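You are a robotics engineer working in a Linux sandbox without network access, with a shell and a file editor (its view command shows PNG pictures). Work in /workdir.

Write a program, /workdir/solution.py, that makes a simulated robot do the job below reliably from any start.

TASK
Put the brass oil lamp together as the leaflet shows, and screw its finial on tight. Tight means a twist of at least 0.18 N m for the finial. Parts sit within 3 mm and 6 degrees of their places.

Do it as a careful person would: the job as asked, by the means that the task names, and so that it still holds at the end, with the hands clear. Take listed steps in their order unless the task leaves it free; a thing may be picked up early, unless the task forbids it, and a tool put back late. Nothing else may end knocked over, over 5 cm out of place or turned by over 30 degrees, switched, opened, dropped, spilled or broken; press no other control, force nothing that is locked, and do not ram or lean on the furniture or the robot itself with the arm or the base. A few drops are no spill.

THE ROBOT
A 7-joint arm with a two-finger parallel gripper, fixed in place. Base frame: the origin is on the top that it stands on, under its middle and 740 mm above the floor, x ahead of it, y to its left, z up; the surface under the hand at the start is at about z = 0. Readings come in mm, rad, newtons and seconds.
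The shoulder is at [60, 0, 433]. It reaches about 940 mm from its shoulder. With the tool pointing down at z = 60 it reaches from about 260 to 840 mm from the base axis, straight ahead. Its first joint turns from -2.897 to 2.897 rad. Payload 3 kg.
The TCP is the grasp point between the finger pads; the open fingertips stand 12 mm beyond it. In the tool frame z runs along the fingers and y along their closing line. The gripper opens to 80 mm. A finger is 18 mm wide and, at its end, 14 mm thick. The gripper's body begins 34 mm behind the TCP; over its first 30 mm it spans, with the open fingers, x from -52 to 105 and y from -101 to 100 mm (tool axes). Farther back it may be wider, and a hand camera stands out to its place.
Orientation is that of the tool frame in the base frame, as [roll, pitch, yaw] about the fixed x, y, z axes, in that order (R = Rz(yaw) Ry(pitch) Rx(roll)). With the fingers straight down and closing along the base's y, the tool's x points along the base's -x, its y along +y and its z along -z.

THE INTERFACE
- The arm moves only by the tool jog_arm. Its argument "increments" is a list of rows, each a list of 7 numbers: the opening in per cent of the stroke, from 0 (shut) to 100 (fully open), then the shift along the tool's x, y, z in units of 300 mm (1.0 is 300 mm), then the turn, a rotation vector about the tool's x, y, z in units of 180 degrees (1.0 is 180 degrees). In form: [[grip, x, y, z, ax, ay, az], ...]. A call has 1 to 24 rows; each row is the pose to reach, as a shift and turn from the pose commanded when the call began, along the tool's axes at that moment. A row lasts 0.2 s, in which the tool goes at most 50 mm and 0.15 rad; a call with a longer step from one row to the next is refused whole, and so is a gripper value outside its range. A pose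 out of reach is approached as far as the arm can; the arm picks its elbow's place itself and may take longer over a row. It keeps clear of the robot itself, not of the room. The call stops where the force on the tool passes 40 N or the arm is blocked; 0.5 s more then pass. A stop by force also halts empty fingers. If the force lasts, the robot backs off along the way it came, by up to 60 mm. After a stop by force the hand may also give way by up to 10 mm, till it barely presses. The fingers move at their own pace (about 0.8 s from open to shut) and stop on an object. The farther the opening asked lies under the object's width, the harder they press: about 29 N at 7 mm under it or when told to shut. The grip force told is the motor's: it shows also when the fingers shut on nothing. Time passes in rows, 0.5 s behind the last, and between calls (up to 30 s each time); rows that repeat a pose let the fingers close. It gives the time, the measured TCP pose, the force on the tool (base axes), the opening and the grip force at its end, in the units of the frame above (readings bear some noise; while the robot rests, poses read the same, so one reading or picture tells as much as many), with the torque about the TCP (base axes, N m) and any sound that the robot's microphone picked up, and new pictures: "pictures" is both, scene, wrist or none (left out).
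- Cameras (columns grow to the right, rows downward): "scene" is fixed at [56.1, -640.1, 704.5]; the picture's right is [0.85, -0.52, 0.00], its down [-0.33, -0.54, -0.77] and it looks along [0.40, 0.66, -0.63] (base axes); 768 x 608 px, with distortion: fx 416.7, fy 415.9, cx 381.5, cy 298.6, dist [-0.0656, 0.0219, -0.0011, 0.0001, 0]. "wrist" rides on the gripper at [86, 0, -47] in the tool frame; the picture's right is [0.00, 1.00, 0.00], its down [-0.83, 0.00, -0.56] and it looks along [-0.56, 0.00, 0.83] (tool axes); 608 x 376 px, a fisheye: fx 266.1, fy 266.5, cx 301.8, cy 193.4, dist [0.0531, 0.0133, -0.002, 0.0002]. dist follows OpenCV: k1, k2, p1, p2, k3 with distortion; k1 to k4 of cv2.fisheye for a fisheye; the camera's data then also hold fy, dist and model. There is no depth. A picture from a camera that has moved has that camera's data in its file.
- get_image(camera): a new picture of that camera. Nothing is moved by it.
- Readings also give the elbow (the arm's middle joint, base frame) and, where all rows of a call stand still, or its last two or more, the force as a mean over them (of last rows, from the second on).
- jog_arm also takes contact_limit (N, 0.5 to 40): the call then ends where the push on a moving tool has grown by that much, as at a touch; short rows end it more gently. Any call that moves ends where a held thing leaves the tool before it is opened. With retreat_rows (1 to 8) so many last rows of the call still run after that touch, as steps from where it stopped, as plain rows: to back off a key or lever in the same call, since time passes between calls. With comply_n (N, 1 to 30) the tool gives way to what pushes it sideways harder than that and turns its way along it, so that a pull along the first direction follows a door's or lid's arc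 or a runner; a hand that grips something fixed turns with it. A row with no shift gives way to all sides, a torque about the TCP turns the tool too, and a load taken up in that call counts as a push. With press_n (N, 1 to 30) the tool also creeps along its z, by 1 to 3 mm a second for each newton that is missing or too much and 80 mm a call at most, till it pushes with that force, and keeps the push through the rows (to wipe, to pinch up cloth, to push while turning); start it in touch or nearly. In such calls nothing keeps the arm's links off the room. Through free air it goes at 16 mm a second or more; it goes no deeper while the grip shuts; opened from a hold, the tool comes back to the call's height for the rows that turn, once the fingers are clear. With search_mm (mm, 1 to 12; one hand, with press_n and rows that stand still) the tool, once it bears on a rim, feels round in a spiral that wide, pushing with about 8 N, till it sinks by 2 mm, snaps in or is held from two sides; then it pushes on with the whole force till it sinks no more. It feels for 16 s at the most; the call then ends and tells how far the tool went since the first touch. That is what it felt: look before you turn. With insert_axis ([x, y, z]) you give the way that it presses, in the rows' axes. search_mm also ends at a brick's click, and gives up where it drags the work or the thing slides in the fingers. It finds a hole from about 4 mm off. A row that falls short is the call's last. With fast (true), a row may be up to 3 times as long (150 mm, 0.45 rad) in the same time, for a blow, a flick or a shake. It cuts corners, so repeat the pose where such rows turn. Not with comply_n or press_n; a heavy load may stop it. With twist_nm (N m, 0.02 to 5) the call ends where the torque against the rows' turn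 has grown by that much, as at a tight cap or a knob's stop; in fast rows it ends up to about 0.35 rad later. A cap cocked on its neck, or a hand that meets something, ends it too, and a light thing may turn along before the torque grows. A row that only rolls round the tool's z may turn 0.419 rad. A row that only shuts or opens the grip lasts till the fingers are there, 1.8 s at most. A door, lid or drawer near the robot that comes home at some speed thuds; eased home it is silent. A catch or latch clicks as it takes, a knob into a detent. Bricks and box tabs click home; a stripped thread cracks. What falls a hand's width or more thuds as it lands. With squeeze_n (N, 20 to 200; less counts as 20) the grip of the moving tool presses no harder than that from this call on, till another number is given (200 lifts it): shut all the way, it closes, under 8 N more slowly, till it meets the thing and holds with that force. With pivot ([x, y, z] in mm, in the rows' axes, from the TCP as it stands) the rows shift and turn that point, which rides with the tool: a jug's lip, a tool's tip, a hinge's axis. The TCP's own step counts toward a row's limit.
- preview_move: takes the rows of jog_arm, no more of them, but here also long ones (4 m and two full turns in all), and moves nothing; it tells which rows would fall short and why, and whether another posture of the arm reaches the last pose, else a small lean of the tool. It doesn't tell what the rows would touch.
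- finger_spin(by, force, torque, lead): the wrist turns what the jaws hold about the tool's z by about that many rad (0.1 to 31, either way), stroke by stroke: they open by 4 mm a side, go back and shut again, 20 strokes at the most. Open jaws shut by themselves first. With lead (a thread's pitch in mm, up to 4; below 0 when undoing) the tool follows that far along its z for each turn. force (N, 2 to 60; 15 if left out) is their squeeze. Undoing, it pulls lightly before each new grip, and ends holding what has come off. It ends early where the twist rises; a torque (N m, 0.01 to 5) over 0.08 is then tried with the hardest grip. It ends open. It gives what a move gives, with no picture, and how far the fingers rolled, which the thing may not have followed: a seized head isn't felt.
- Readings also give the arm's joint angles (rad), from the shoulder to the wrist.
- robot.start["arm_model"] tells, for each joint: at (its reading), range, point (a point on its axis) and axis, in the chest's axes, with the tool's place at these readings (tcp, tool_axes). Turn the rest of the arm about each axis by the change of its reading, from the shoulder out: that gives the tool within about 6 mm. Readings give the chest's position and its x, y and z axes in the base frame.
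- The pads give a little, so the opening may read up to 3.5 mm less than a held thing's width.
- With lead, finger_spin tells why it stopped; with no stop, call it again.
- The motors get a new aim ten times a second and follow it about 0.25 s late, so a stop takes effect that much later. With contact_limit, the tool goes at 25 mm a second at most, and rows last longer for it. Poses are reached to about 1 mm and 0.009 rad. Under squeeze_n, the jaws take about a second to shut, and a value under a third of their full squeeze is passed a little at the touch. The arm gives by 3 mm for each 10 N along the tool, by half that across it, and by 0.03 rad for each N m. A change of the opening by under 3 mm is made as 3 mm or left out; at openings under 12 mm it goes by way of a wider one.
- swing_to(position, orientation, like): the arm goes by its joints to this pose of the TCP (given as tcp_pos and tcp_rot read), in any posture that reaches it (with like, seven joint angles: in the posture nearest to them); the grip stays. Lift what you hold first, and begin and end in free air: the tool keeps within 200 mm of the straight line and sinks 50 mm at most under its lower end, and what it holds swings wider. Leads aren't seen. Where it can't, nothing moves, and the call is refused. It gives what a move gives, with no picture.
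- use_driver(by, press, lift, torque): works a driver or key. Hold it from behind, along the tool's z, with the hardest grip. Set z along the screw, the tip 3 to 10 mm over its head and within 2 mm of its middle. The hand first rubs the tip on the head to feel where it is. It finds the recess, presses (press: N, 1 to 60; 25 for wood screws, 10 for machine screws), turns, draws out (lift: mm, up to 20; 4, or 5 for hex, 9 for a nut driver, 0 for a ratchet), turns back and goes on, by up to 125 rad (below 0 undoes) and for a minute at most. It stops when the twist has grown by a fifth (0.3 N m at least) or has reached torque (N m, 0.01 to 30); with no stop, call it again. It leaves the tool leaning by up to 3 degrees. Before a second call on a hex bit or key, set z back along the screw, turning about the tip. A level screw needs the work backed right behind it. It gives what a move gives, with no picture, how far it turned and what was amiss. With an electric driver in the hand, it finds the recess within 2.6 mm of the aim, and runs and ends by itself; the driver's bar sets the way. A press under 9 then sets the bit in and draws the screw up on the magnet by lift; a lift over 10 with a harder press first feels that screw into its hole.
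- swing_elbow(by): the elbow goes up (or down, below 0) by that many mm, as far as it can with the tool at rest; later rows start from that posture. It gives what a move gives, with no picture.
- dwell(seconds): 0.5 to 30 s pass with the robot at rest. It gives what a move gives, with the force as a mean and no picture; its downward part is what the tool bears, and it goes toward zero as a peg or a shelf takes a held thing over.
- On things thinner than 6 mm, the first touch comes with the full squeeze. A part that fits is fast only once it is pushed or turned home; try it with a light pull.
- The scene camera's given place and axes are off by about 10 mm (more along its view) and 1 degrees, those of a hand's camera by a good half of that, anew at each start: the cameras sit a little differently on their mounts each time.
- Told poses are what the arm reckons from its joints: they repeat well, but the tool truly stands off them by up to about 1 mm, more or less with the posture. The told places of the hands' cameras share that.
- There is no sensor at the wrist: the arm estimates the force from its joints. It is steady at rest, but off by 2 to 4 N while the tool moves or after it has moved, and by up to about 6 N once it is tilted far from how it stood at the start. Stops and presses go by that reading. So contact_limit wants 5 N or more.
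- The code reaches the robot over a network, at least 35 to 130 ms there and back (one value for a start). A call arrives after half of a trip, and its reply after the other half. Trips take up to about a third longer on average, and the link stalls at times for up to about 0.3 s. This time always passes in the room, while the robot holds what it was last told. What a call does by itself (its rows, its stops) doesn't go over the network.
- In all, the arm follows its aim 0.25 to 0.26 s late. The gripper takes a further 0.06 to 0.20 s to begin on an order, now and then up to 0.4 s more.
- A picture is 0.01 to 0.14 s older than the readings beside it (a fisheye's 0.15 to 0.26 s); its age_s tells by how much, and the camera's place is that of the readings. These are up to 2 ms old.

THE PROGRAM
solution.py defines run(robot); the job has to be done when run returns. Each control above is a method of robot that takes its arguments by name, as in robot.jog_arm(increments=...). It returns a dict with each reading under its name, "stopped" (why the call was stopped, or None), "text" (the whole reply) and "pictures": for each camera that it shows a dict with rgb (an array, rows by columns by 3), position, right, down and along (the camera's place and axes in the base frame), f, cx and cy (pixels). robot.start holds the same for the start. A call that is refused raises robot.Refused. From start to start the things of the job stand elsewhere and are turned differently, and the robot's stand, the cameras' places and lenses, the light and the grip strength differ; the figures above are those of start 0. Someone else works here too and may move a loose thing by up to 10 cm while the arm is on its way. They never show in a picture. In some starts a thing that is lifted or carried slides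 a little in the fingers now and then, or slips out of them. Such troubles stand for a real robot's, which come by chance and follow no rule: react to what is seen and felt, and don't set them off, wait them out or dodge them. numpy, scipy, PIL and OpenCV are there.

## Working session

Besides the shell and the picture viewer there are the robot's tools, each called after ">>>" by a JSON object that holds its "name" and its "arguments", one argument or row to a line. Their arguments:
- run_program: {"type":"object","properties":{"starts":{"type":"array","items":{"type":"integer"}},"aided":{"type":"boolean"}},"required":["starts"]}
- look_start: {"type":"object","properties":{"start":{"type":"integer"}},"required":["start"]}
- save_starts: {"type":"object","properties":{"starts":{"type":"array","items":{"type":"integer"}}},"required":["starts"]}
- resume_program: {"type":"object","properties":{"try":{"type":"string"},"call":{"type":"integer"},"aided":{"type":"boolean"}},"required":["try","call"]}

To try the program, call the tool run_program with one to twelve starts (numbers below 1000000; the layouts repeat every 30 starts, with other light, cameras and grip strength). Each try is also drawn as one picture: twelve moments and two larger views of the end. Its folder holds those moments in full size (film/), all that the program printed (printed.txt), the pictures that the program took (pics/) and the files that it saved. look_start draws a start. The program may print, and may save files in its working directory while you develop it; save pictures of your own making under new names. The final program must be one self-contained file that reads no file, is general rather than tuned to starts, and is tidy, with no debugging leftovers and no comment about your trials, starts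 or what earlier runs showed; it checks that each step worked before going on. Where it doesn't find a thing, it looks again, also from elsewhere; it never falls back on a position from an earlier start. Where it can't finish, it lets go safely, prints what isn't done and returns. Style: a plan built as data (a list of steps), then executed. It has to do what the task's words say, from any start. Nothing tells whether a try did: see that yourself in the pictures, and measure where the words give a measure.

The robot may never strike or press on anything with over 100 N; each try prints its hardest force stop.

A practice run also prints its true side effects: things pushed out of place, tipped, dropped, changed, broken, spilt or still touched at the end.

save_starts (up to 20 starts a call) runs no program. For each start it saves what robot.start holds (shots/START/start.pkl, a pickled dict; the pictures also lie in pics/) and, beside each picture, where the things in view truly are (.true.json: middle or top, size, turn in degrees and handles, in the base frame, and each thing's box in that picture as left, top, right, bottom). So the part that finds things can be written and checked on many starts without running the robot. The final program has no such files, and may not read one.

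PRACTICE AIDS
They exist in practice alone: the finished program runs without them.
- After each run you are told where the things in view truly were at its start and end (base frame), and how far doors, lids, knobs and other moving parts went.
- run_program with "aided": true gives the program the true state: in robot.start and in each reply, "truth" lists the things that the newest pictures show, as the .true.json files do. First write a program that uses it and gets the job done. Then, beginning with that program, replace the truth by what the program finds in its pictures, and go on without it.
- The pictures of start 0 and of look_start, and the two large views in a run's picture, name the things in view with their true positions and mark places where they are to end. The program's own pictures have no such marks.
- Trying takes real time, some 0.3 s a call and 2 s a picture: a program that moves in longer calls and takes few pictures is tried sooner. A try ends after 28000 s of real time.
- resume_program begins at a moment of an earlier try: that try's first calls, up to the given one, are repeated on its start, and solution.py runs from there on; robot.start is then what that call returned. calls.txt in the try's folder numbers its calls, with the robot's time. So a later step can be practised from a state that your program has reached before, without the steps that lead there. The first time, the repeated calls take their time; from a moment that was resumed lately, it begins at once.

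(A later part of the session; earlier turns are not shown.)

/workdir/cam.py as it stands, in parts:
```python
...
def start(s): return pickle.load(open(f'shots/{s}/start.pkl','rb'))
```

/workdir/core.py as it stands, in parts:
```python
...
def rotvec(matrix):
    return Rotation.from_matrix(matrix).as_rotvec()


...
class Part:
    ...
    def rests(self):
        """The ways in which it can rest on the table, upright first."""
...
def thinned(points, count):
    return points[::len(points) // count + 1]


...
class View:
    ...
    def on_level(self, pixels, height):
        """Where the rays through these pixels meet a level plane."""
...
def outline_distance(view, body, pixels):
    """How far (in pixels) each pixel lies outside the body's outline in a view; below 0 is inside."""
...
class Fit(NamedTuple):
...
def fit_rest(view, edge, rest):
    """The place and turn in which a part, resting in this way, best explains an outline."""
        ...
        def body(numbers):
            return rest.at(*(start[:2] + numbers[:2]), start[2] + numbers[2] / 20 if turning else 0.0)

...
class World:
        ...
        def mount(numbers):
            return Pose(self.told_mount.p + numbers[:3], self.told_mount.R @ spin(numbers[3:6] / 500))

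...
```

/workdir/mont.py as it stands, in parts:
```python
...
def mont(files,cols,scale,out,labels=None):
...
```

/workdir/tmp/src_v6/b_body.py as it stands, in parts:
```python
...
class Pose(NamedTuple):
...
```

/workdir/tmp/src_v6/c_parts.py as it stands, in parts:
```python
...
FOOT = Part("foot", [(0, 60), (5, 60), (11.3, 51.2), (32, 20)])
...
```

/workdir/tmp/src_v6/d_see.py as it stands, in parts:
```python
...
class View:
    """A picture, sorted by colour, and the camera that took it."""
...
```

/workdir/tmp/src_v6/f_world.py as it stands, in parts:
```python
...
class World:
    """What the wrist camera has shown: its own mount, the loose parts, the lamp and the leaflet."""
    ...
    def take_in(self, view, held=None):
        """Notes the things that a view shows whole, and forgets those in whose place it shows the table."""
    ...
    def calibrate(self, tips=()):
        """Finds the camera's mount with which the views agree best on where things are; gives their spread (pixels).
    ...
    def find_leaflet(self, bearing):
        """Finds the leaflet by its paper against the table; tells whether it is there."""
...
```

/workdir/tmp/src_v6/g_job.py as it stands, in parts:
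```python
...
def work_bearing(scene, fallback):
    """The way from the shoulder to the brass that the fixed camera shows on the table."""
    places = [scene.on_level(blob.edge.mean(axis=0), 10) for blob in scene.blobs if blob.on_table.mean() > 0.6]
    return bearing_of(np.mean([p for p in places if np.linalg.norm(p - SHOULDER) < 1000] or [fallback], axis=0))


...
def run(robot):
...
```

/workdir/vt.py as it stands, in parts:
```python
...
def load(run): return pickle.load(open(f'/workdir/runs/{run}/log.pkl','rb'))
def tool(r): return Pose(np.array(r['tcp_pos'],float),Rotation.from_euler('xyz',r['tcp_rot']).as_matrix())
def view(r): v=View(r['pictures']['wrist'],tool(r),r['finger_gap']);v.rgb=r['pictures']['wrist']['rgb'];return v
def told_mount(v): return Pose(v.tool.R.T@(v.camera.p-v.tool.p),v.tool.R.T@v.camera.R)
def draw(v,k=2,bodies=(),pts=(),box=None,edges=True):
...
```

>>> {"name": "run_program", "arguments": {
  "starts": [216,220,224,225,226,227,228,229,230,231,232,233],
  "aided": false
}}

```text
start 216: the program ran to its end; ended at 710 s after 298 calls; force stops 0; side effects: none; picture: runs/035_start216/film.png
truly, at the start (base frame, mm): lamp foot middle [448.0, -29.0, 103.0], turned 43.0 degrees; bell piece middle [340.0, 5.0, 9.0], turned -141.0 degrees; vase piece middle [519.0, 110.0, 15.0], turned 100.0 degrees; disc piece middle [243.0, -1.0, 6.0], turned 2.0 degrees; spool piece middle [371.0, -108.0, 12.0], turned 53.0 degrees; large oil dish middle [286.0, -187.0, 13.0], turned -137.0 degrees; ball piece middle [602.0, 70.0, 10.0], turned 50.0 degrees; small oil dish middle [356.0, 157.0, 11.0], turned 149.0 degrees; cone piece middle [217.0, -303.0, 6.0], turned 62.0 degrees; finial middle [676.0, 73.0, 14.0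], turned 49.0 degrees
truly, at the end (base frame, mm): lamp foot middle [448.0, -29.0, 103.0], turned 43.0 degrees; bell piece middle [448.0, -29.0, 41.0], turned 163.0 degrees; vase piece middle [448.0, -29.0, 65.0], turned 32.0 degrees; disc piece middle [447.0, -30.0, 86.0], turned -29.0 degrees; large oil dish middle [448.0, -29.0, 129.0], turned -118.0 degrees; ball piece middle [448.0, -29.0, 152.0], turned -20.0 degrees; small oil dish middle [447.0, -30.0, 173.0], turned 79.0 degrees; cone piece middle [447.0, -30.0, 190.0], turned 82.0 degrees; finial middle [448.0, -29.0, 218.0], turned -134.0 degrees; leaflet middle [654.0, -156.0, 133.0], turned -133.0 degrees
The lamp is put together and its finial is tight.

start 220: the program ran to its end; ended at 681 s after 285 calls; force stops 0; side effects: none; picture: runs/035_start220/film.png
truly, at the start (base frame, mm): lamp foot middle [533.0, 465.0, 103.0], turned 13.0 degrees; bell piece middle [269.0, 27.0, 9.0], turned -133.0 degrees; vase piece middle [352.0, 305.0, 15.0], turned -65.0 degrees; disc piece middle [296.0, 191.0, 6.0], turned -142.0 degrees; spool piece middle [662.0, 422.0, 12.0], turned 51.0 degrees; large oil dish middle [392.0, 43.0, 13.0], turned -135.0 degrees; ball piece middle [441.0, 385.0, 10.0], turned 125.0 degrees; small oil dish middle [561.0, 200.0, 11.0], turned -34.0 degrees; cone piece middle [511.0, 100.0, 6.0], turned -171.0 degrees; finial middle [474.0, 284.0, 14.0], turned -169.0 degrees
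truly, at the end (base frame, mm): lamp foot middle [533.0, 465.0, 103.0], turned 13.0 degrees; bell piece middle [533.0, 465.0, 41.0], turned -22.0 degrees; vase piece middle [533.0, 465.0, 65.0], turned -67.0 degrees; disc piece middle [534.0, 466.0, 86.0], turned -82.0 degrees; large oil dish middle [534.0, 465.0, 129.0], turned -64.0 degrees; ball piece middle [534.0, 465.0, 152.0], turned 95.0 degrees; small oil dish middle [534.0, 466.0, 173.0], turned -15.0 degrees; cone piece middle [534.0, 466.0, 190.0], turned -172.0 degrees; finial middle [533.0, 465.0, 218.0], turned 77.0 degrees
The lamp is put together and its finial is tight.

start 224: the program ran to its end; ended at 694 s after 299 calls; force stops 0; side effects: none; picture: runs/035_start224/film.png
truly, at the start (base frame, mm): lamp foot middle [665.0, 275.0, 103.0], turned -74.0 degrees; bell piece middle [285.0, 53.0, 9.0], turned -133.0 degrees; vase piece middle [673.0, 100.0, 15.0], turned -123.0 degrees; disc piece middle [199.0, -169.0, 6.0], turned 44.0 degrees; spool piece middle [602.0, 148.0, 12.0], turned 105.0 degrees; large oil dish middle [478.0, -29.0, 13.0], turned 65.0 degrees; ball piece middle [400.0, 265.0, 10.0], turned -114.0 degrees; small oil dish middle [414.0, 97.0, 11.0], turned -177.0 degrees; cone piece middle [359.0, -101.0, 6.0], turned -105.0 degrees; finial middle [554.0, 95.0, 14.0], turned -60.0 degrees
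truly, at the end (base frame, mm): lamp foot middle [665.0, 275.0, 103.0], turned -74.0 degrees; bell piece middle [665.0, 275.0, 41.0], turned -53.0 degrees; vase piece middle [665.0, 275.0, 65.0], turned -23.0 degrees; disc piece middle [665.0, 275.0, 86.0], turned -166.0 degrees; large oil dish middle [665.0, 275.0, 129.0], turned 106.0 degrees; ball piece middle [665.0, 275.0, 152.0], turned -145.0 degrees; small oil dish middle [665.0, 275.0, 173.0], turned -157.0 degrees; cone piece middle [665.0, 275.0, 190.0], turned -34.0 degrees; finial middle [665.0, 275.0, 218.0], turned 32.0 degrees; leaflet middle [774.0, -28.0, 133.0], turned -139.0 degrees
The lamp is put together and its finial is tight.

start 225: the program ran to its end; ended at 681 s after 276 calls; force stops 0; side effects: none; picture: runs/035_start225/film.png
truly, at the start (base frame, mm): lamp foot middle [527.0, 131.0, 103.0], turned 48.0 degrees; bell piece middle [297.0, 161.0, 9.0], turned -139.0 degrees; vase piece middle [592.0, 248.0, 15.0], turned 121.0 degrees; disc piece middle [217.0, -110.0, 6.0], turned -4.0 degrees; spool piece middle [477.0, 41.0, 12.0], turned 169.0 degrees; large oil dish middle [412.0, -54.0, 13.0], turned 130.0 degrees; ball piece middle [412.0, 76.0, 10.0], turned 124.0 degrees; small oil dish middle [691.0, 233.0, 11.0], turned 37.0 degrees; cone piece middle [325.0, -115.0, 6.0], turned 151.0 degrees; finial middle [753.0, 309.0, 14.0], turned -62.0 degrees; leaflet middle [735.0, -20.0, 133.0], turned -132.0 degrees
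truly, at the end (base frame, mm): lamp foot middle [527.0, 131.0, 103.0], turned 48.0 degrees; bell piece middle [527.0, 131.0, 41.0], turned -159.0 degrees; vase piece middle [527.0, 131.0, 65.0], turned 71.0 degrees; disc piece middle [526.0, 131.0, 86.0], turned 46.0 degrees; spool piece middle [527.0, 131.0, 104.0], turned -142.0 degrees; large oil dish middle [527.0, 131.0, 129.0], turned 119.0 degrees; ball piece middle [527.0, 131.0, 152.0], turned -177.0 degrees; small oil dish middle [526.0, 131.0, 173.0], turned -23.0 degrees; cone piece middle [527.0, 131.0, 190.0], turned -179.0 degrees; finial middle [527.0, 131.0, 218.0], turned 39.0 degrees; leaflet middle [735.0, -20.0, 133.0], turned -132.0 degrees
The lamp is put together and its finial is tight.

start 226: the program ran to its end; ended at 721 s after 295 calls; force stops 0; side effects: none; picture: runs/035_start226/film.png
truly, at the start (base frame, mm): lamp foot middle [302.0, 389.0, 103.0], turned -68.0 degrees; bell piece middle [263.0, 133.0, 9.0], turned -123.0 degrees; vase piece middle [695.0, 367.0, 15.0], turned -39.0 degrees; disc piece middle [333.0, 11.0, 6.0], turned -90.0 degrees; spool piece middle [325.0, 102.0, 12.0], turned -177.0 degrees; large oil dish middle [438.0, 250.0, 13.0], turned 114.0 degrees; ball piece middle [544.0, 406.0, 10.0], turned -172.0 degrees; small oil dish middle [602.0, 263.0, 11.0], turned 46.0 degrees; cone piece middle [239.0, 275.0, 6.0], turned 81.0 degrees; finial middle [477.0, 387.0, 14.0], turned -12.0 degrees
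truly, at the end (base frame, mm): lamp foot middle [302.0, 389.0, 103.0], turned -68.0 degrees; bell piece middle [302.0, 389.0, 41.0], turned -90.0 degrees; vase piece middle [303.0, 389.0, 65.0], turned -79.0 degrees; disc piece middle [302.0, 390.0, 86.0], turned -111.0 degrees; large oil dish middle [302.0, 390.0, 129.0], turned 114.0 degrees; ball piece middle [302.0, 389.0, 152.0], turned -108.0 degrees; small oil dish middle [302.0, 389.0, 173.0], turned 27.0 degrees; cone piece middle [302.0, 389.0, 190.0], turned 151.0 degrees; finial middle [302.0, 389.0, 218.0], turned 39.0 degrees; leaflet middle [601.0, 18.0, 133.0], turned -137.0 degrees
put the disc on the rod: the disc slipped out of the fingers
The lamp is put together and its finial is tight.

start 227: the program ran to its end; ended at 162 s after 90 calls; force stops 0; side effects: none; picture: runs/035_start227/film.png
truly, at the start (base frame, mm): lamp foot middle [408.0, -19.0, 103.0], turned 139.0 degrees; bell piece middle [203.0, -44.0, 9.0], turned -164.0 degrees; vase piece middle [669.0, 350.0, 15.0], turned -80.0 degrees; disc piece middle [265.0, 129.0, 6.0], turned 102.0 degrees; spool piece middle [352.0, 72.0, 12.0], turned 137.0 degrees; large oil dish middle [327.0, -147.0, 13.0], turned 118.0 degrees; ball piece middle [397.0, 182.0, 10.0], turned -48.0 degrees; small oil dish middle [682.0, 81.0, 11.0], turned -117.0 degrees; cone piece middle [245.0, -282.0, 6.0], turned -61.0 degrees; finial middle [587.0, 16.0, 14.0], turned -97.0 degrees; leaflet middle [562.0, -234.0, 133.0], turned -132.0 degrees
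truly, at the end (base frame, mm): lamp foot middle [408.0, -19.0, 103.0], turned 139.0 degrees; bell piece middle [203.0, -44.0, 9.0], turned -164.0 degrees; vase piece middle [669.0, 350.0, 15.0], turned -80.0 degrees; disc piece middle [265.0, 129.0, 6.0], turned 102.0 degrees; spool piece middle [352.0, 72.0, 12.0], turned 137.0 degrees; large oil dish middle [327.0, -147.0, 13.0], turned 118.0 degrees; ball piece middle [397.0, 182.0, 10.0], turned -48.0 degrees; small oil dish middle [682.0, 81.0, 11.0], turned -117.0 degrees; cone piece middle [245.0, -282.0, 6.0], turned -61.0 degrees; finial middle [587.0, 16.0, 14.0], turned -97.0 degrees
Stopped: a step did not work in 6 attempts. Not done: find the lamp's foot and the leaflet; measure the camera and find the parts; put the bell on the rod; put the vase on the rod; put the disc on the rod; put the spool on the rod; put the large dish on the rod; put the ball on the rod; put the small dish on the rod; put the cone on the rod; start the finial on its thread; screw the finial tight

start 228: the program ran to its end; ended at 809 s after 342 calls; force stops 0; side effects: none; picture: runs/035_start228/film.png
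truly, at the start (base frame, mm): lamp foot middle [198.0, 420.0, 103.0], turned -14.0 degrees; bell piece middle [372.0, 228.0, 9.0], turned -114.0 degrees; vase piece middle [440.0, 646.0, 15.0], turned 100.0 degrees; disc piece middle [260.0, -15.0, 6.0], turned -29.0 degrees; spool piece middle [452.0, 456.0, 12.0], turned 154.0 degrees; large oil dish middle [285.0, 123.0, 13.0], turned 155.0 degrees; ball piece middle [398.0, 533.0, 10.0], turned -45.0 degrees; small oil dish middle [368.0, 381.0, 11.0], turned 154.0 degrees; cone piece middle [263.0, 262.0, 6.0], turned 116.0 degrees; finial middle [476.0, 373.0, 14.0], turned -114.0 degrees; leaflet middle [559.0, 101.0, 133.0], turned -136.0 degrees
truly, at the end (base frame, mm): lamp foot middle [198.0, 421.0, 103.0], turned -14.0 degrees; bell piece middle [198.0, 421.0, 41.0], turned -100.0 degrees; vase piece middle [199.0, 421.0, 65.0], turned 29.0 degrees; disc piece middle [199.0, 421.0, 86.0], turned -26.0 degrees; large oil dish middle [199.0, 420.0, 129.0], turned -165.0 degrees; ball piece middle [199.0, 421.0, 152.0], turned -76.0 degrees; small oil dish middle [199.0, 421.0, 173.0], turned 149.0 degrees; cone piece middle [199.0, 420.0, 190.0], turned 154.0 degrees; finial middle [198.0, 421.0, 218.0], turned 34.0 degrees
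put the spool on the rod: the spool slipped out of the fingers
The lamp is put together and its finial is tight.

start 229: the program ran to its end; ended at 784 s after 326 calls; force stops 1, the hardest at 40 N; side effects: none; picture: runs/035_start229/film.png
truly, at the start (base frame, mm): lamp foot middle [279.0, 494.0, 103.0], turned -138.0 degrees; bell piece middle [190.0, 369.0, 9.0], turned -107.0 degrees; vase piece middle [7.0, 757.0, 15.0], turned 130.0 degrees; disc piece middle [68.0, 460.0, 6.0], turned 21.0 degrees; spool piece middle [49.0, 565.0, 12.0], turned -86.0 degrees; large oil dish middle [301.0, 270.0, 13.0], turned 89.0 degrees; ball piece middle [112.0, 576.0, 10.0], turned -112.0 degrees; small oil dish middle [222.0, 774.0, 11.0], turned 31.0 degrees; cone piece middle [453.0, 230.0, 6.0], turned 106.0 degrees; finial middle [154.0, 469.0, 14.0], turned -85.0 degrees
truly, at the end (base frame, mm): lamp foot middle [280.0, 494.0, 103.0], turned -138.0 degrees; bell piece middle [280.0, 494.0, 41.0], turned -173.0 degrees; vase piece middle [280.0, 495.0, 65.0], turned 126.0 degrees; disc piece middle [279.0, 495.0, 86.0], turned -9.0 degrees; large oil dish middle [280.0, 494.0, 129.0], turned 73.0 degrees; ball piece middle [279.0, 495.0, 152.0], turned -152.0 degrees; small oil dish middle [279.0, 495.0, 173.0], turned 121.0 degrees; cone piece middle [279.0, 495.0, 190.0], turned -158.0 degrees; finial middle [280.0, 494.0, 218.0], turned -146.0 degrees; leaflet middle [510.0, 545.0, 133.0], turned -89.0 degrees
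put the vase on the rod: the vase slipped out of the fingers
put the small dish on the rod: the arm does not get where it should
The lamp is put together and its finial is tight.

start 230: the program ran to its end; ended at 725 s after 282 calls; force stops 0; side effects: none; picture: runs/035_start230/film.png
truly, at the start (base frame, mm): lamp foot middle [497.0, 265.0, 103.0], turned 86.0 degrees; bell piece middle [338.0, 32.0, 9.0], turned -116.0 degrees; vase piece middle [660.0, 232.0, 15.0], turned 125.0 degrees; disc piece middle [470.0, -182.0, 6.0], turned 145.0 degrees; spool piece middle [363.0, 219.0, 12.0], turned -15.0 degrees; large oil dish middle [480.0, -21.0, 13.0], turned 167.0 degrees; ball piece middle [579.0, 386.0, 10.0], turned 64.0 degrees; small oil dish middle [701.0, 155.0, 11.0], turned 45.0 degrees; cone piece middle [391.0, -167.0, 6.0], turned -173.0 degrees; finial middle [577.0, 125.0, 14.0], turned 48.0 degrees
truly, at the end (base frame, mm): lamp foot middle [497.0, 265.0, 103.0], turned 85.0 degrees; bell piece middle [497.0, 265.0, 41.0], turned -97.0 degrees; vase piece middle [497.0, 265.0, 65.0], turned 104.0 degrees; disc piece middle [496.0, 264.0, 86.0], turned -75.0 degrees; spool piece middle [496.0, 265.0, 104.0], turned -67.0 degrees; large oil dish middle [496.0, 264.0, 129.0], turned 144.0 degrees; ball piece middle [497.0, 264.0, 152.0], turned 13.0 degrees; small oil dish middle [496.0, 265.0, 173.0], turned -17.0 degrees; cone piece middle [496.0, 264.0, 190.0], turned -165.0 degrees; finial middle [497.0, 265.0, 218.0], turned -56.0 degrees; leaflet middle [723.0, -67.0, 133.0], turned -129.0 degrees
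The lamp is put together and its finial is tight.

start 231: the program ran to its end; ended at 657 s after 274 calls; force stops 0; side effects: none; picture: runs/035_start231/film.png
truly, at the start (base frame, mm): lamp foot middle [435.0, 177.0, 103.0], turned -51.0 degrees; bell piece middle [333.0, -25.0, 9.0], turned -132.0 degrees; vase piece middle [488.0, 291.0, 15.0], turned 133.0 degrees; disc piece middle [309.0, -182.0, 6.0], turned 33.0 degrees; spool piece middle [406.0, 51.0, 12.0], turned -136.0 degrees; large oil dish middle [497.0, -21.0, 13.0], turned 117.0 degrees; ball piece middle [557.0, 283.0, 10.0], turned -131.0 degrees; small oil dish middle [648.0, 107.0, 11.0], turned 109.0 degrees; cone piece middle [399.0, -103.0, 6.0], turned 139.0 degrees; finial middle [611.0, 191.0, 14.0], turned -148.0 degrees; leaflet middle [649.0, -158.0, 133.0], turned -133.0 degrees
truly, at the end (base frame, mm): lamp foot middle [435.0, 177.0, 103.0], turned -51.0 degrees; bell piece middle [434.0, 178.0, 41.0], turned -102.0 degrees; vase piece middle [434.0, 178.0, 65.0], turned 73.0 degrees; disc piece middle [435.0, 178.0, 86.0], turned 73.0 degrees; large oil dish middle [434.0, 178.0, 129.0], turned 117.0 degrees; ball piece middle [435.0, 177.0, 152.0], turned 180.0 degrees; small oil dish middle [434.0, 177.0, 173.0], turned 78.0 degrees; cone piece middle [435.0, 178.0, 190.0], turned 139.0 degrees; finial middle [435.0, 177.0, 218.0], turned 59.0 degrees; leaflet middle [649.0, -158.0, 133.0], turned -133.0 degrees
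The lamp is put together and its finial is tight.

start 232: the program ran to its end; ended at 715 s after 308 calls; force stops 0; side effects: none; picture: runs/035_start232/film.png
truly, at the start (base frame, mm): lamp foot middle [13.0, 663.0, 103.0], turned 165.0 degrees; bell piece middle [120.0, 255.0, 9.0], turned -113.0 degrees; vase piece middle [192.0, 502.0, 15.0], turned -163.0 degrees; disc piece middle [107.0, 426.0, 6.0], turned 124.0 degrees; spool piece middle [263.0, 638.0, 12.0], turned -178.0 degrees; large oil dish middle [230.0, 367.0, 13.0], turned -110.0 degrees; ball piece middle [294.0, 747.0, 10.0], turned 19.0 degrees; small oil dish middle [155.0, 660.0, 11.0], turned 133.0 degrees; cone piece middle [7.0, 370.0, 6.0], turned -146.0 degrees; finial middle [446.0, 615.0, 14.0], turned -165.0 degrees; leaflet middle [461.0, 335.0, 133.0], turned -92.0 degrees
truly, at the end (base frame, mm): lamp foot middle [13.0, 663.0, 103.0], turned 165.0 degrees; bell piece middle [13.0, 663.0, 41.0], turned -173.0 degrees; vase piece middle [13.0, 663.0, 65.0], turned 88.0 degrees; disc piece middle [13.0, 663.0, 86.0], turned 33.0 degrees; large oil dish middle [13.0, 663.0, 129.0], turned 170.0 degrees; ball piece middle [14.0, 663.0, 152.0], turned -162.0 degrees; small oil dish middle [13.0, 664.0, 173.0], turned 173.0 degrees; cone piece middle [13.0, 663.0, 190.0], turned 144.0 degrees; finial middle [13.0, 663.0, 218.0], turned -43.0 degrees
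The lamp is put together and its finial is tight.

start 233: the program ran to its end; ended at 788 s after 328 calls; force stops 0; side effects: none; picture: runs/035_start233/film.png
truly, at the start (base frame, mm): lamp foot middle [453.0, 41.0, 103.0], turned 153.0 degrees; bell piece middle [258.0, -19.0, 9.0], turned -111.0 degrees; vase piece middle [635.0, 340.0, 15.0], turned 139.0 degrees; disc piece middle [388.0, -310.0, 6.0], turned 168.0 degrees; spool piece middle [456.0, 213.0, 12.0], turned 5.0 degrees; large oil dish middle [379.0, -103.0, 13.0], turned -132.0 degrees; ball piece middle [447.0, 374.0, 10.0], turned 80.0 degrees; small oil dish middle [595.0, 165.0, 11.0], turned 166.0 degrees; cone piece middle [327.0, -184.0, 6.0], turned -104.0 degrees; finial middle [760.0, 190.0, 14.0], turned -106.0 degrees; leaflet middle [649.0, -94.0, 133.0], turned -132.0 degrees
truly, at the end (base frame, mm): lamp foot middle [453.0, 41.0, 103.0], turned 153.0 degrees; bell piece middle [453.0, 40.0, 41.0], turned -101.0 degrees; vase piece middle [453.0, 40.0, 65.0], turned 58.0 degrees; disc piece middle [453.0, 40.0, 86.0], turned -93.0 degrees; large oil dish middle [453.0, 41.0, 129.0], turned -167.0 degrees; ball piece middle [453.0, 40.0, 152.0], turned -21.0 degrees; small oil dish middle [453.0, 41.0, 173.0], turned 86.0 degrees; cone piece middle [453.0, 40.0, 190.0], turned -25.0 degrees; finial middle [453.0, 41.0, 218.0], turned 167.0 degrees; leaflet middle [649.0, -94.0, 133.0], turned -132.0 degrees
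put the cone on the rod: the cone slipped out of the fingers
The lamp is put together and its finial is tight.
```

View /workdir/runs/035_start227/film.png

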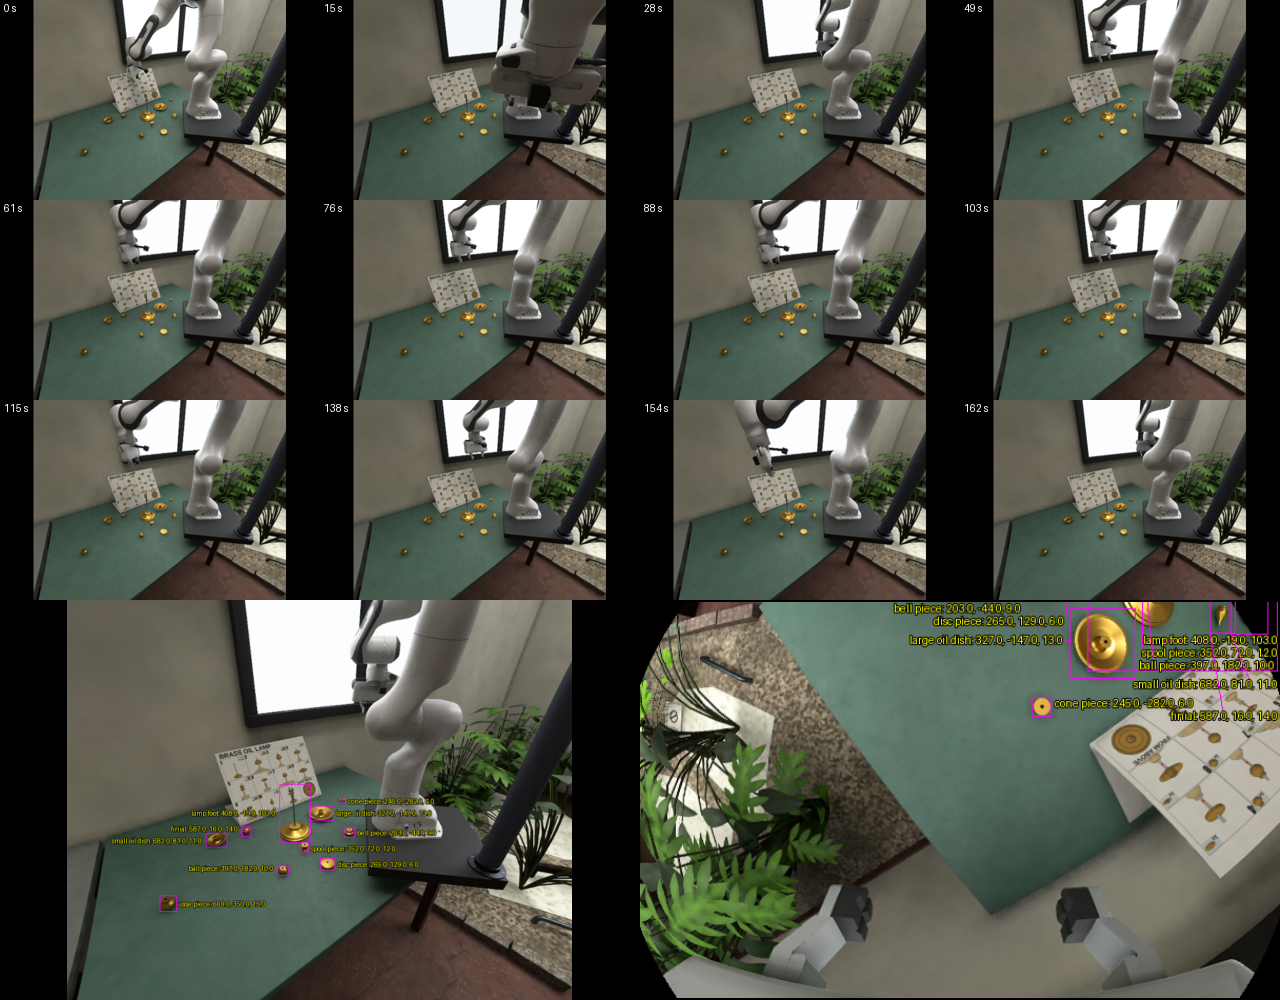

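```bash
cd /workdir; ls runs/035_start227/pics | head -20; ls runs/035_start227/pics | wc -l; cat runs/035_start227/pics/$(ls runs/035_start227/pics | grep json | sed -n 3p); cat vt.py | head -50; cat mont.py
```

```text
000_scene.json
000_scene.png
000_wrist.json
000_wrist.png
003_wrist.json
003_wrist.png
006_wrist.json
006_wrist.png
008_wrist.json
008_wrist.png
011_wrist.json
011_wrist.png
013_wrist.json
013_wrist.png
016_wrist.json
016_wrist.png
018_wrist.json
018_wrist.png
022_wrist.json
022_wrist.png
88
{"position": [315.3, -211.3, 456.6], "right": [0.6361, 0.7717, 0.0016], "down": [0.7254, -0.5986, 0.3398], "along": [0.2632, -0.215, -0.9405], "f": 266.1, "cx": 301.8, "cy": 193.4, "fy": 266.5, "dist": [0.0531, 0.0133, -0.002, 0.0002], "model": "fisheye", "age_s": 0.223}from core import *
import pickle
from mont import mont
NAMES={'bell piece':BELL,'vase piece':VASE,'disc piece':DISC,'spool piece':SPOOL,'large oil dish':LARGE_DISH,'ball piece':BALL,'small oil dish':SMALL_DISH,'cone piece':CONE,'finial':FINIAL,'lamp foot':FOOT}
def load(run): return pickle.load(open(f'/workdir/runs/{run}/log.pkl','rb'))
def tool(r): return Pose(np.array(r['tcp_pos'],float),Rotation.from_euler('xyz',r['tcp_rot']).as_matrix())
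def view(r): v=View(r['pictures']['wrist'],tool(r),r['finger_gap']);v.rgb=r['pictures']['wrist']['rgb'];return v
def told_mount(v): return Pose(v.tool.R.T@(v.camera.p-v.tool.p),v.tool.R.T@v.camera.R)
def draw(v,k=2,bodies=(),pts=(),box=None,edges=True):
    im=v.rgb[...,::-1].copy();m=~v.unhidden();im[m]=im[m]*0.8+np.array([40,0,0])
    x0=y0=0
    if box is not None:
        x0,y0,x1,y1=[int(b) for b in box];im=cv2.copyMakeBorder(im,300,300,300,300,0)[y0+300:y1+300,x0+300:x1+300]
    im=cv2.resize(im,None,fx=k,fy=k,interpolation=cv2.INTER_CUBIC)
    f=lambda p:tuple(int(round(c)) for c in (np.array(p)-[x0,y0]+0.5)*k-0.5)
    if edges:
      for b in v.blobs:
        for p,t in zip(b.edge,b.on_table): cv2.circle(im,f(p),0 if k<4 else 1,(0,0,255) if t else (255,0,255),-1)
    for b in bodies:
        if b is None: continue
        for ring in v.project(b.rings(40)): cv2.polylines(im,[np.array([f(p) for p in ring])],True,(255,255,0),1)
    for p in pts:
        if p is not None: cv2.drawMarker(im,f(p),(0,255,0),0,8)
    return im
PARTS={p.name:p for p in NAMES.values()}
def state(entry):
    tag,r,d=entry;v=view(r);v.mount_at(Pose(*d['mount']))
    held=None if d['held'] is None else Body(PARTS[d['held'][0]],d['held'][1],d['held'][2])
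    lamp=[] if d['lamp'] is None else [Body(ROD,d['lamp'])]+[Body(p,d['lamp']+seat_of(p)*UP) for p in [FOOT]+[PARTS[n] for n in d['stacked']]]
    T={NAMES[t['name']]:t for t in r.get('truth') or [] if t['name'] in NAMES}
    return v,held,lamp,T
import sys,cv2,numpy as np
def mont(files,cols,scale,out,labels=None):
    ims=[cv2.imread(f) if isinstance(f,str) else f for f in files]
    ims=[cv2.resize(i,None,fx=scale,fy=scale,interpolation=cv2.INTER_AREA if scale<1 else cv2.INTER_CUBIC) if scale!=1 else i.copy() for i in ims]
    h=max(i.shape[0] for i in ims);w=max(i.shape[1] for i in ims)
    rows=(len(ims)+cols-1)//cols
    M=np.zeros((rows*h,cols*w,3),np.uint8)
    for k,i in enumerate(ims):
        if labels: cv2.putText(i,str(labels[k]),(3,14),0,0.5,(0,0,255),1,cv2.LINE_AA)
        M[k//cols*h:k//cols*h+i.shape[0],k%cols*w:k%cols*w+i.shape[1]]=i
    cv2.imwrite(out,M)
```

>>> {"name": "save_starts", "arguments": {
  "starts": [227,229]
}}

```text
shots/227: start.pkl, pics/000_scene.true.json, pics/000_wrist.true.json
shots/229: start.pkl, pics/000_scene.true.json, pics/000_wrist.true.json
```

```bash
cd /workdir && cat > tmp/replay.py <<'EOF'
import sys; sys.path.insert(0,'/workdir')
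from vt import *
import json,glob,core
np.set_printoptions(precision=2,suppress=True,linewidth=200)
def pics(run):
    out=[]
    for f in sorted(glob.glob(f'/workdir/runs/{run}/pics/*_wrist.png')):
        d=json.load(open(f[:-3]+'json'));d['rgb']=cv2.imread(f)[...,::-1].copy();d['n']=int(f.split('/')[-1][:3]);out.append(d)
    return out
def setup(run):
    n=int(run.split('start')[1]);s=pickle.load(open(f'/workdir/shots/{n}/start.pkl','rb'))
    w=World(s['pictures']['wrist'],tool(s));b=work_bearing(View(s['pictures']['scene']),tool(s).p)
    return w,b,pics(run)[1:]
def mkview(w,p,gap=80):
    c=View(p).camera;R=c.R@w.told_mount.R.T
    return w.view(p,Pose(c.p-R@w.told_mount.p,R),gap)
if __name__=='__main__':
    w,b,P=setup(sys.argv[1]);print('bearing',b)
    for p in P[:7]:
        v=mkview(w,p);w.take_in(v);w.views.append(v);print(p['n'],v.tool.p,[k.name for k in w.named])
        if len(w.views) in(3,7) and FOOT in w.named:
            print('cal',w.calibrate(),[k.name for k in w.named],w.find_leaflet(b))
    ims=[]
    for v in w.views[:4]:
        ims+=[draw(v,1),np.dstack([v.paper*255,v.green*255,v.brass*255]).astype(np.uint8)]
    mont(ims,2,1,'/workdir/tmp/m.png')
EOF
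OMP_NUM_THREADS=1 python3 tmp/replay.py 035_start227
```

```text
bearing 0.008261713814201948
3 [ 367.29 -255.04  400.33] ['small dish', 'finial', 'cone', 'large dish', 'spool', 'ball']
6 [458.8    3.51 399.71] ['small dish', 'finial', 'large dish', 'vase', 'ball', 'cone', 'disc']
8 [363.49 259.78 399.97] ['small dish', 'large dish', 'cone', 'disc', 'vase', 'finial', 'spool']
11 [124.67 395.23 399.62] ['small dish', 'large dish', 'cone', 'disc', 'vase', 'finial', 'ball']
13 [434.4  139.78 399.98] ['small dish', 'large dish', 'cone', 'vase', 'finial', 'ball', 'spool', 'disc']
16 [ 435.69 -134.21  400.04] ['small dish', 'large dish', 'cone', 'vase', 'spool', 'disc', 'finial', 'ball']
18 [ 129.76 -392.49  399.74] ['small dish', 'large dish', 'vase', 'spool', 'disc', 'finial', 'ball', 'cone']
```

View /workdir/tmp/m.png

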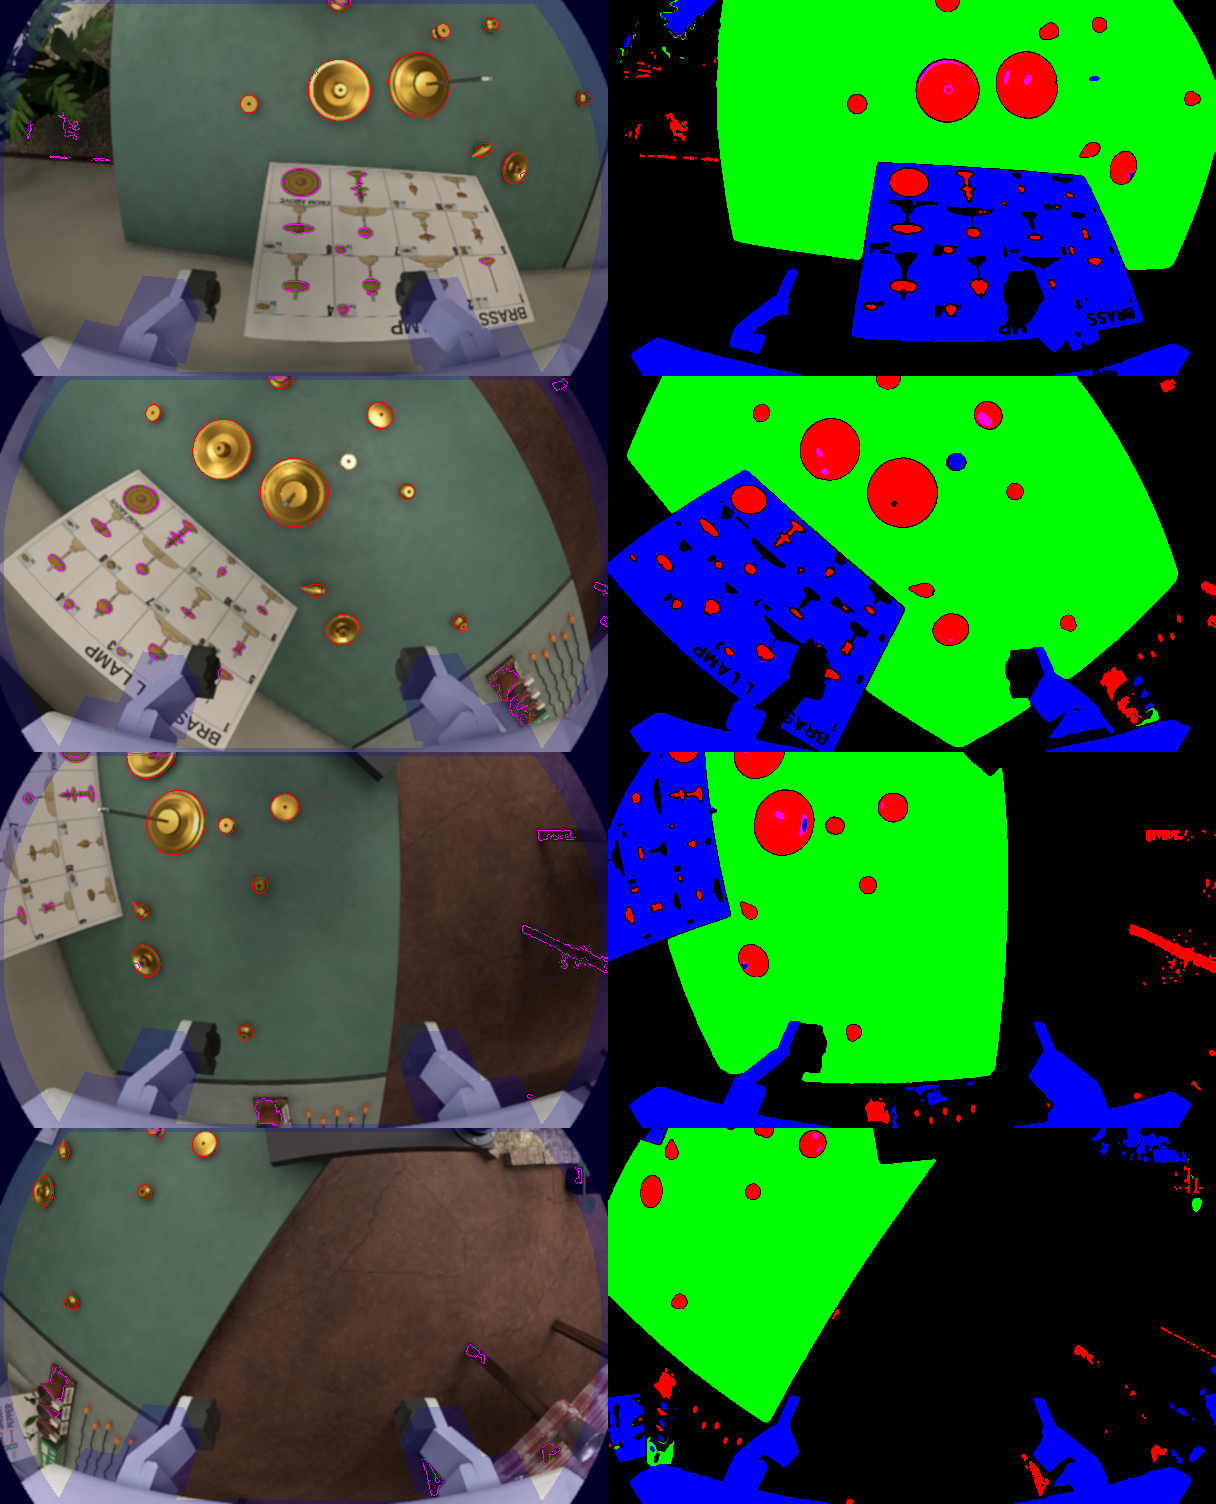

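```bash
cd /workdir && cat > tmp/r227.py <<'EOF'
import sys; sys.path.insert(0,'/workdir/tmp')
from replay import *
def footfit(w,xy):
    for v in w.views:
        for b in v.blobs:
            if np.linalg.norm(v.on_level(b.edge.mean(axis=0),10)[:2]-xy)<30 and len(b.edge)>100:
                e=thinned(b.edge[b.on_table],60);f=fit_rest(v,e,FOOT.rests[0]);d=outline_distance(v,f.body,e)
                print('   ',f.body.base,'cost %.2f mean d %.2f sd %.2f'%(f.cost,d.mean(),d.std()))
w,b,P=setup('035_start227')
for p in P[:3]:
    v=mkview(w,p);w.take_in(v);w.views.append(v)
footfit(w,np.array([408,-19]))
import types
things=list(w.named.values())
w.named[FOOT]=None
src=open('/workdir/core.py').read()
w.named.pop(FOOT)
print(w.calibrate(),w.mount.p-w.told_mount.p,np.degrees(rotvec(w.told_mount.R.T@w.mount.R)),[k.name for k in w.named])
footfit(w,np.array([408,-19]))
print(w.calibrate(),w.mount.p-w.told_mount.p,np.degrees(rotvec(w.told_mount.R.T@w.mount.R)),[k.name for k in w.named])
footfit(w,np.array([408,-19]))
print(w.find_leaflet(b))
EOF
OMP_NUM_THREADS=1 python3 tmp/r227.py; grep -h "calibrate \[" runs/03[234]*/trace.txt | grep "tips [23]" | cut -c8-80
```

```text
    [419.42 -28.62   0.  ] cost 0.41 mean d -1.49 sd 0.90
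    [420.43 -11.69   0.  ] cost 0.40 mean d -1.48 sd 0.83
0.04906150929484454 [20.61 -1.91 -2.32] [ 0.41 -0.54 -0.33] ['small dish', 'finial', 'cone', 'large dish', 'spool', 'ball', 'vase', 'foot', 'disc']
    [397.64 -17.63   0.  ] cost 0.13 mean d -1.20 sd 0.61
    [396.49 -18.45   0.  ] cost -0.10 mean d -0.97 sd 0.20
    [397.14 -17.55   0.  ] cost -0.00 mean d -1.06 sd 0.49
0.11327946485054952 [20.97 -1.27 -1.99] [ 0.45 -0.68 -0.29] ['small dish', 'finial', 'cone', 'large dish', 'spool', 'ball', 'vase', 'foot', 'disc']
    [397.07 -17.64   0.  ] cost 0.18 mean d -1.25 sd 0.67
    [395.68 -18.84   0.  ] cost -0.09 mean d -0.98 sd 0.20
    [396.46 -18.5    0.  ] cost -0.04 mean d -1.03 sd 0.45
True
calibrate [10.8  1.5  0.3] spread 0.16 tips 3 things 10 named 10
calibrate [-4.2  0.3 -0.3] spread 0.16 tips 3 things 10 named 10
calibrate [-7.1 -1.1 10.1] spread 0.10 tips 3 things 10 named 10
calibrate [ 6.1 -3.5  1.7] spread 0.16 tips 3 things 10 named 10
calibrate [ 4.7  3.3 -5.2] spread 0.11 tips 3 things 10 named 10
calibrate [ 4.2  3.8 -1.4] spread 0.15 tips 3 things 10 named 10
calibrate [-12.1  -0.6   7.1] spread 0.14 tips 3 things 10 named 10
calibrate [-3.5  0.8  2.3] spread 0.12 tips 3 things 10 named 10
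calibrate [-6.2 -2.4 11.8] spread 0.17 tips 3 things 10 named 10
calibrate [ 8.1  7.1 -8.3] spread 0.15 tips 3 things 10 named 10
calibrate [ 5.6 -0.8  1.9] spread 0.10 tips 3 things 10 named 10
calibrate [ 2.4 -5.9 -5.1] spread 0.16 tips 3 things 10 named 10
calibrate [11.2  1.6  0.2] spread 0.13 tips 3 things 10 named 10
calibrate [-6.7 -1.2 10.1] spread 0.11 tips 3 things 10 named 10
calibrate [ 2.7  1.4 -7.5] spread 0.14 tips 3 things 10 named 10
calibrate [ 6.4 -3.7  1.1] spread 0.19 tips 3 things 10 named 10
calibrate [ 4.8  3.3 -5.5] spread 0.13 tips 3 things 10 named 10
calibrate [-4.9 -1.2  9. ] spread 0.26 tips 2 things 11 named 10
calibrate [-12.   -0.7   6.9] spread 0.13 tips 3 things 10 named 10
calibrate [-6.5 -2.3 12.5] spread 0.16 tips 3 things 10 named 10
calibrate [-12.3  -3.7  14.1] spread 0.17 tips 3 things 10 named 10
calibrate [ 7.8  7.1 -7.4] spread 0.11 tips 3 things 10 named 10
calibrate [ 5.9 -0.8  1.5] spread 0.11 tips 3 things 10 named 10
calibrate [-4.3  3.9 -5.2] spread 0.14 tips 3 things 10 named 10
calibrate [4.3 1.3 5.6] spread 0.15 tips 3 things 10 named 10
calibrate [  5.2  -5.4 -10.1] spread 0.11 tips 3 things 10 named 10
calibrate [ 0.7 -3.6 -0.3] spread 0.11 tips 3 things 10 named 10
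calibrate [ 1.5  4.8 -5.4] spread 0.14 tips 3 things 10 named 10
calibrate [ 0.6 -3.5  2. ] spread 0.13 tips 3 things 10 named 10
calibrate [ 0.9 -4.9  2.4] spread 0.16 tips 3 things 10 named 10
calibrate [-2.9 -5.8 16.4] spread 0.11 tips 3 things 10 named 10
calibrate [-4.1 -1.1  6.7] spread 0.17 tips 3 things 10 named 10
calibrate [ 14.1  -2.  -15.9] spread 0.13 tips 3 things 10 named 10
calibrate [-6.6 -2.   8. ] spread 0.13 tips 3 things 10 named 10
calibrate [-9.1 -6.4  6.3] spread 0.17 tips 3 things 9 named 9
calibrate [-1.5 -5.7  4.3] spread 0.13 tips 3 things 10 named 10
```

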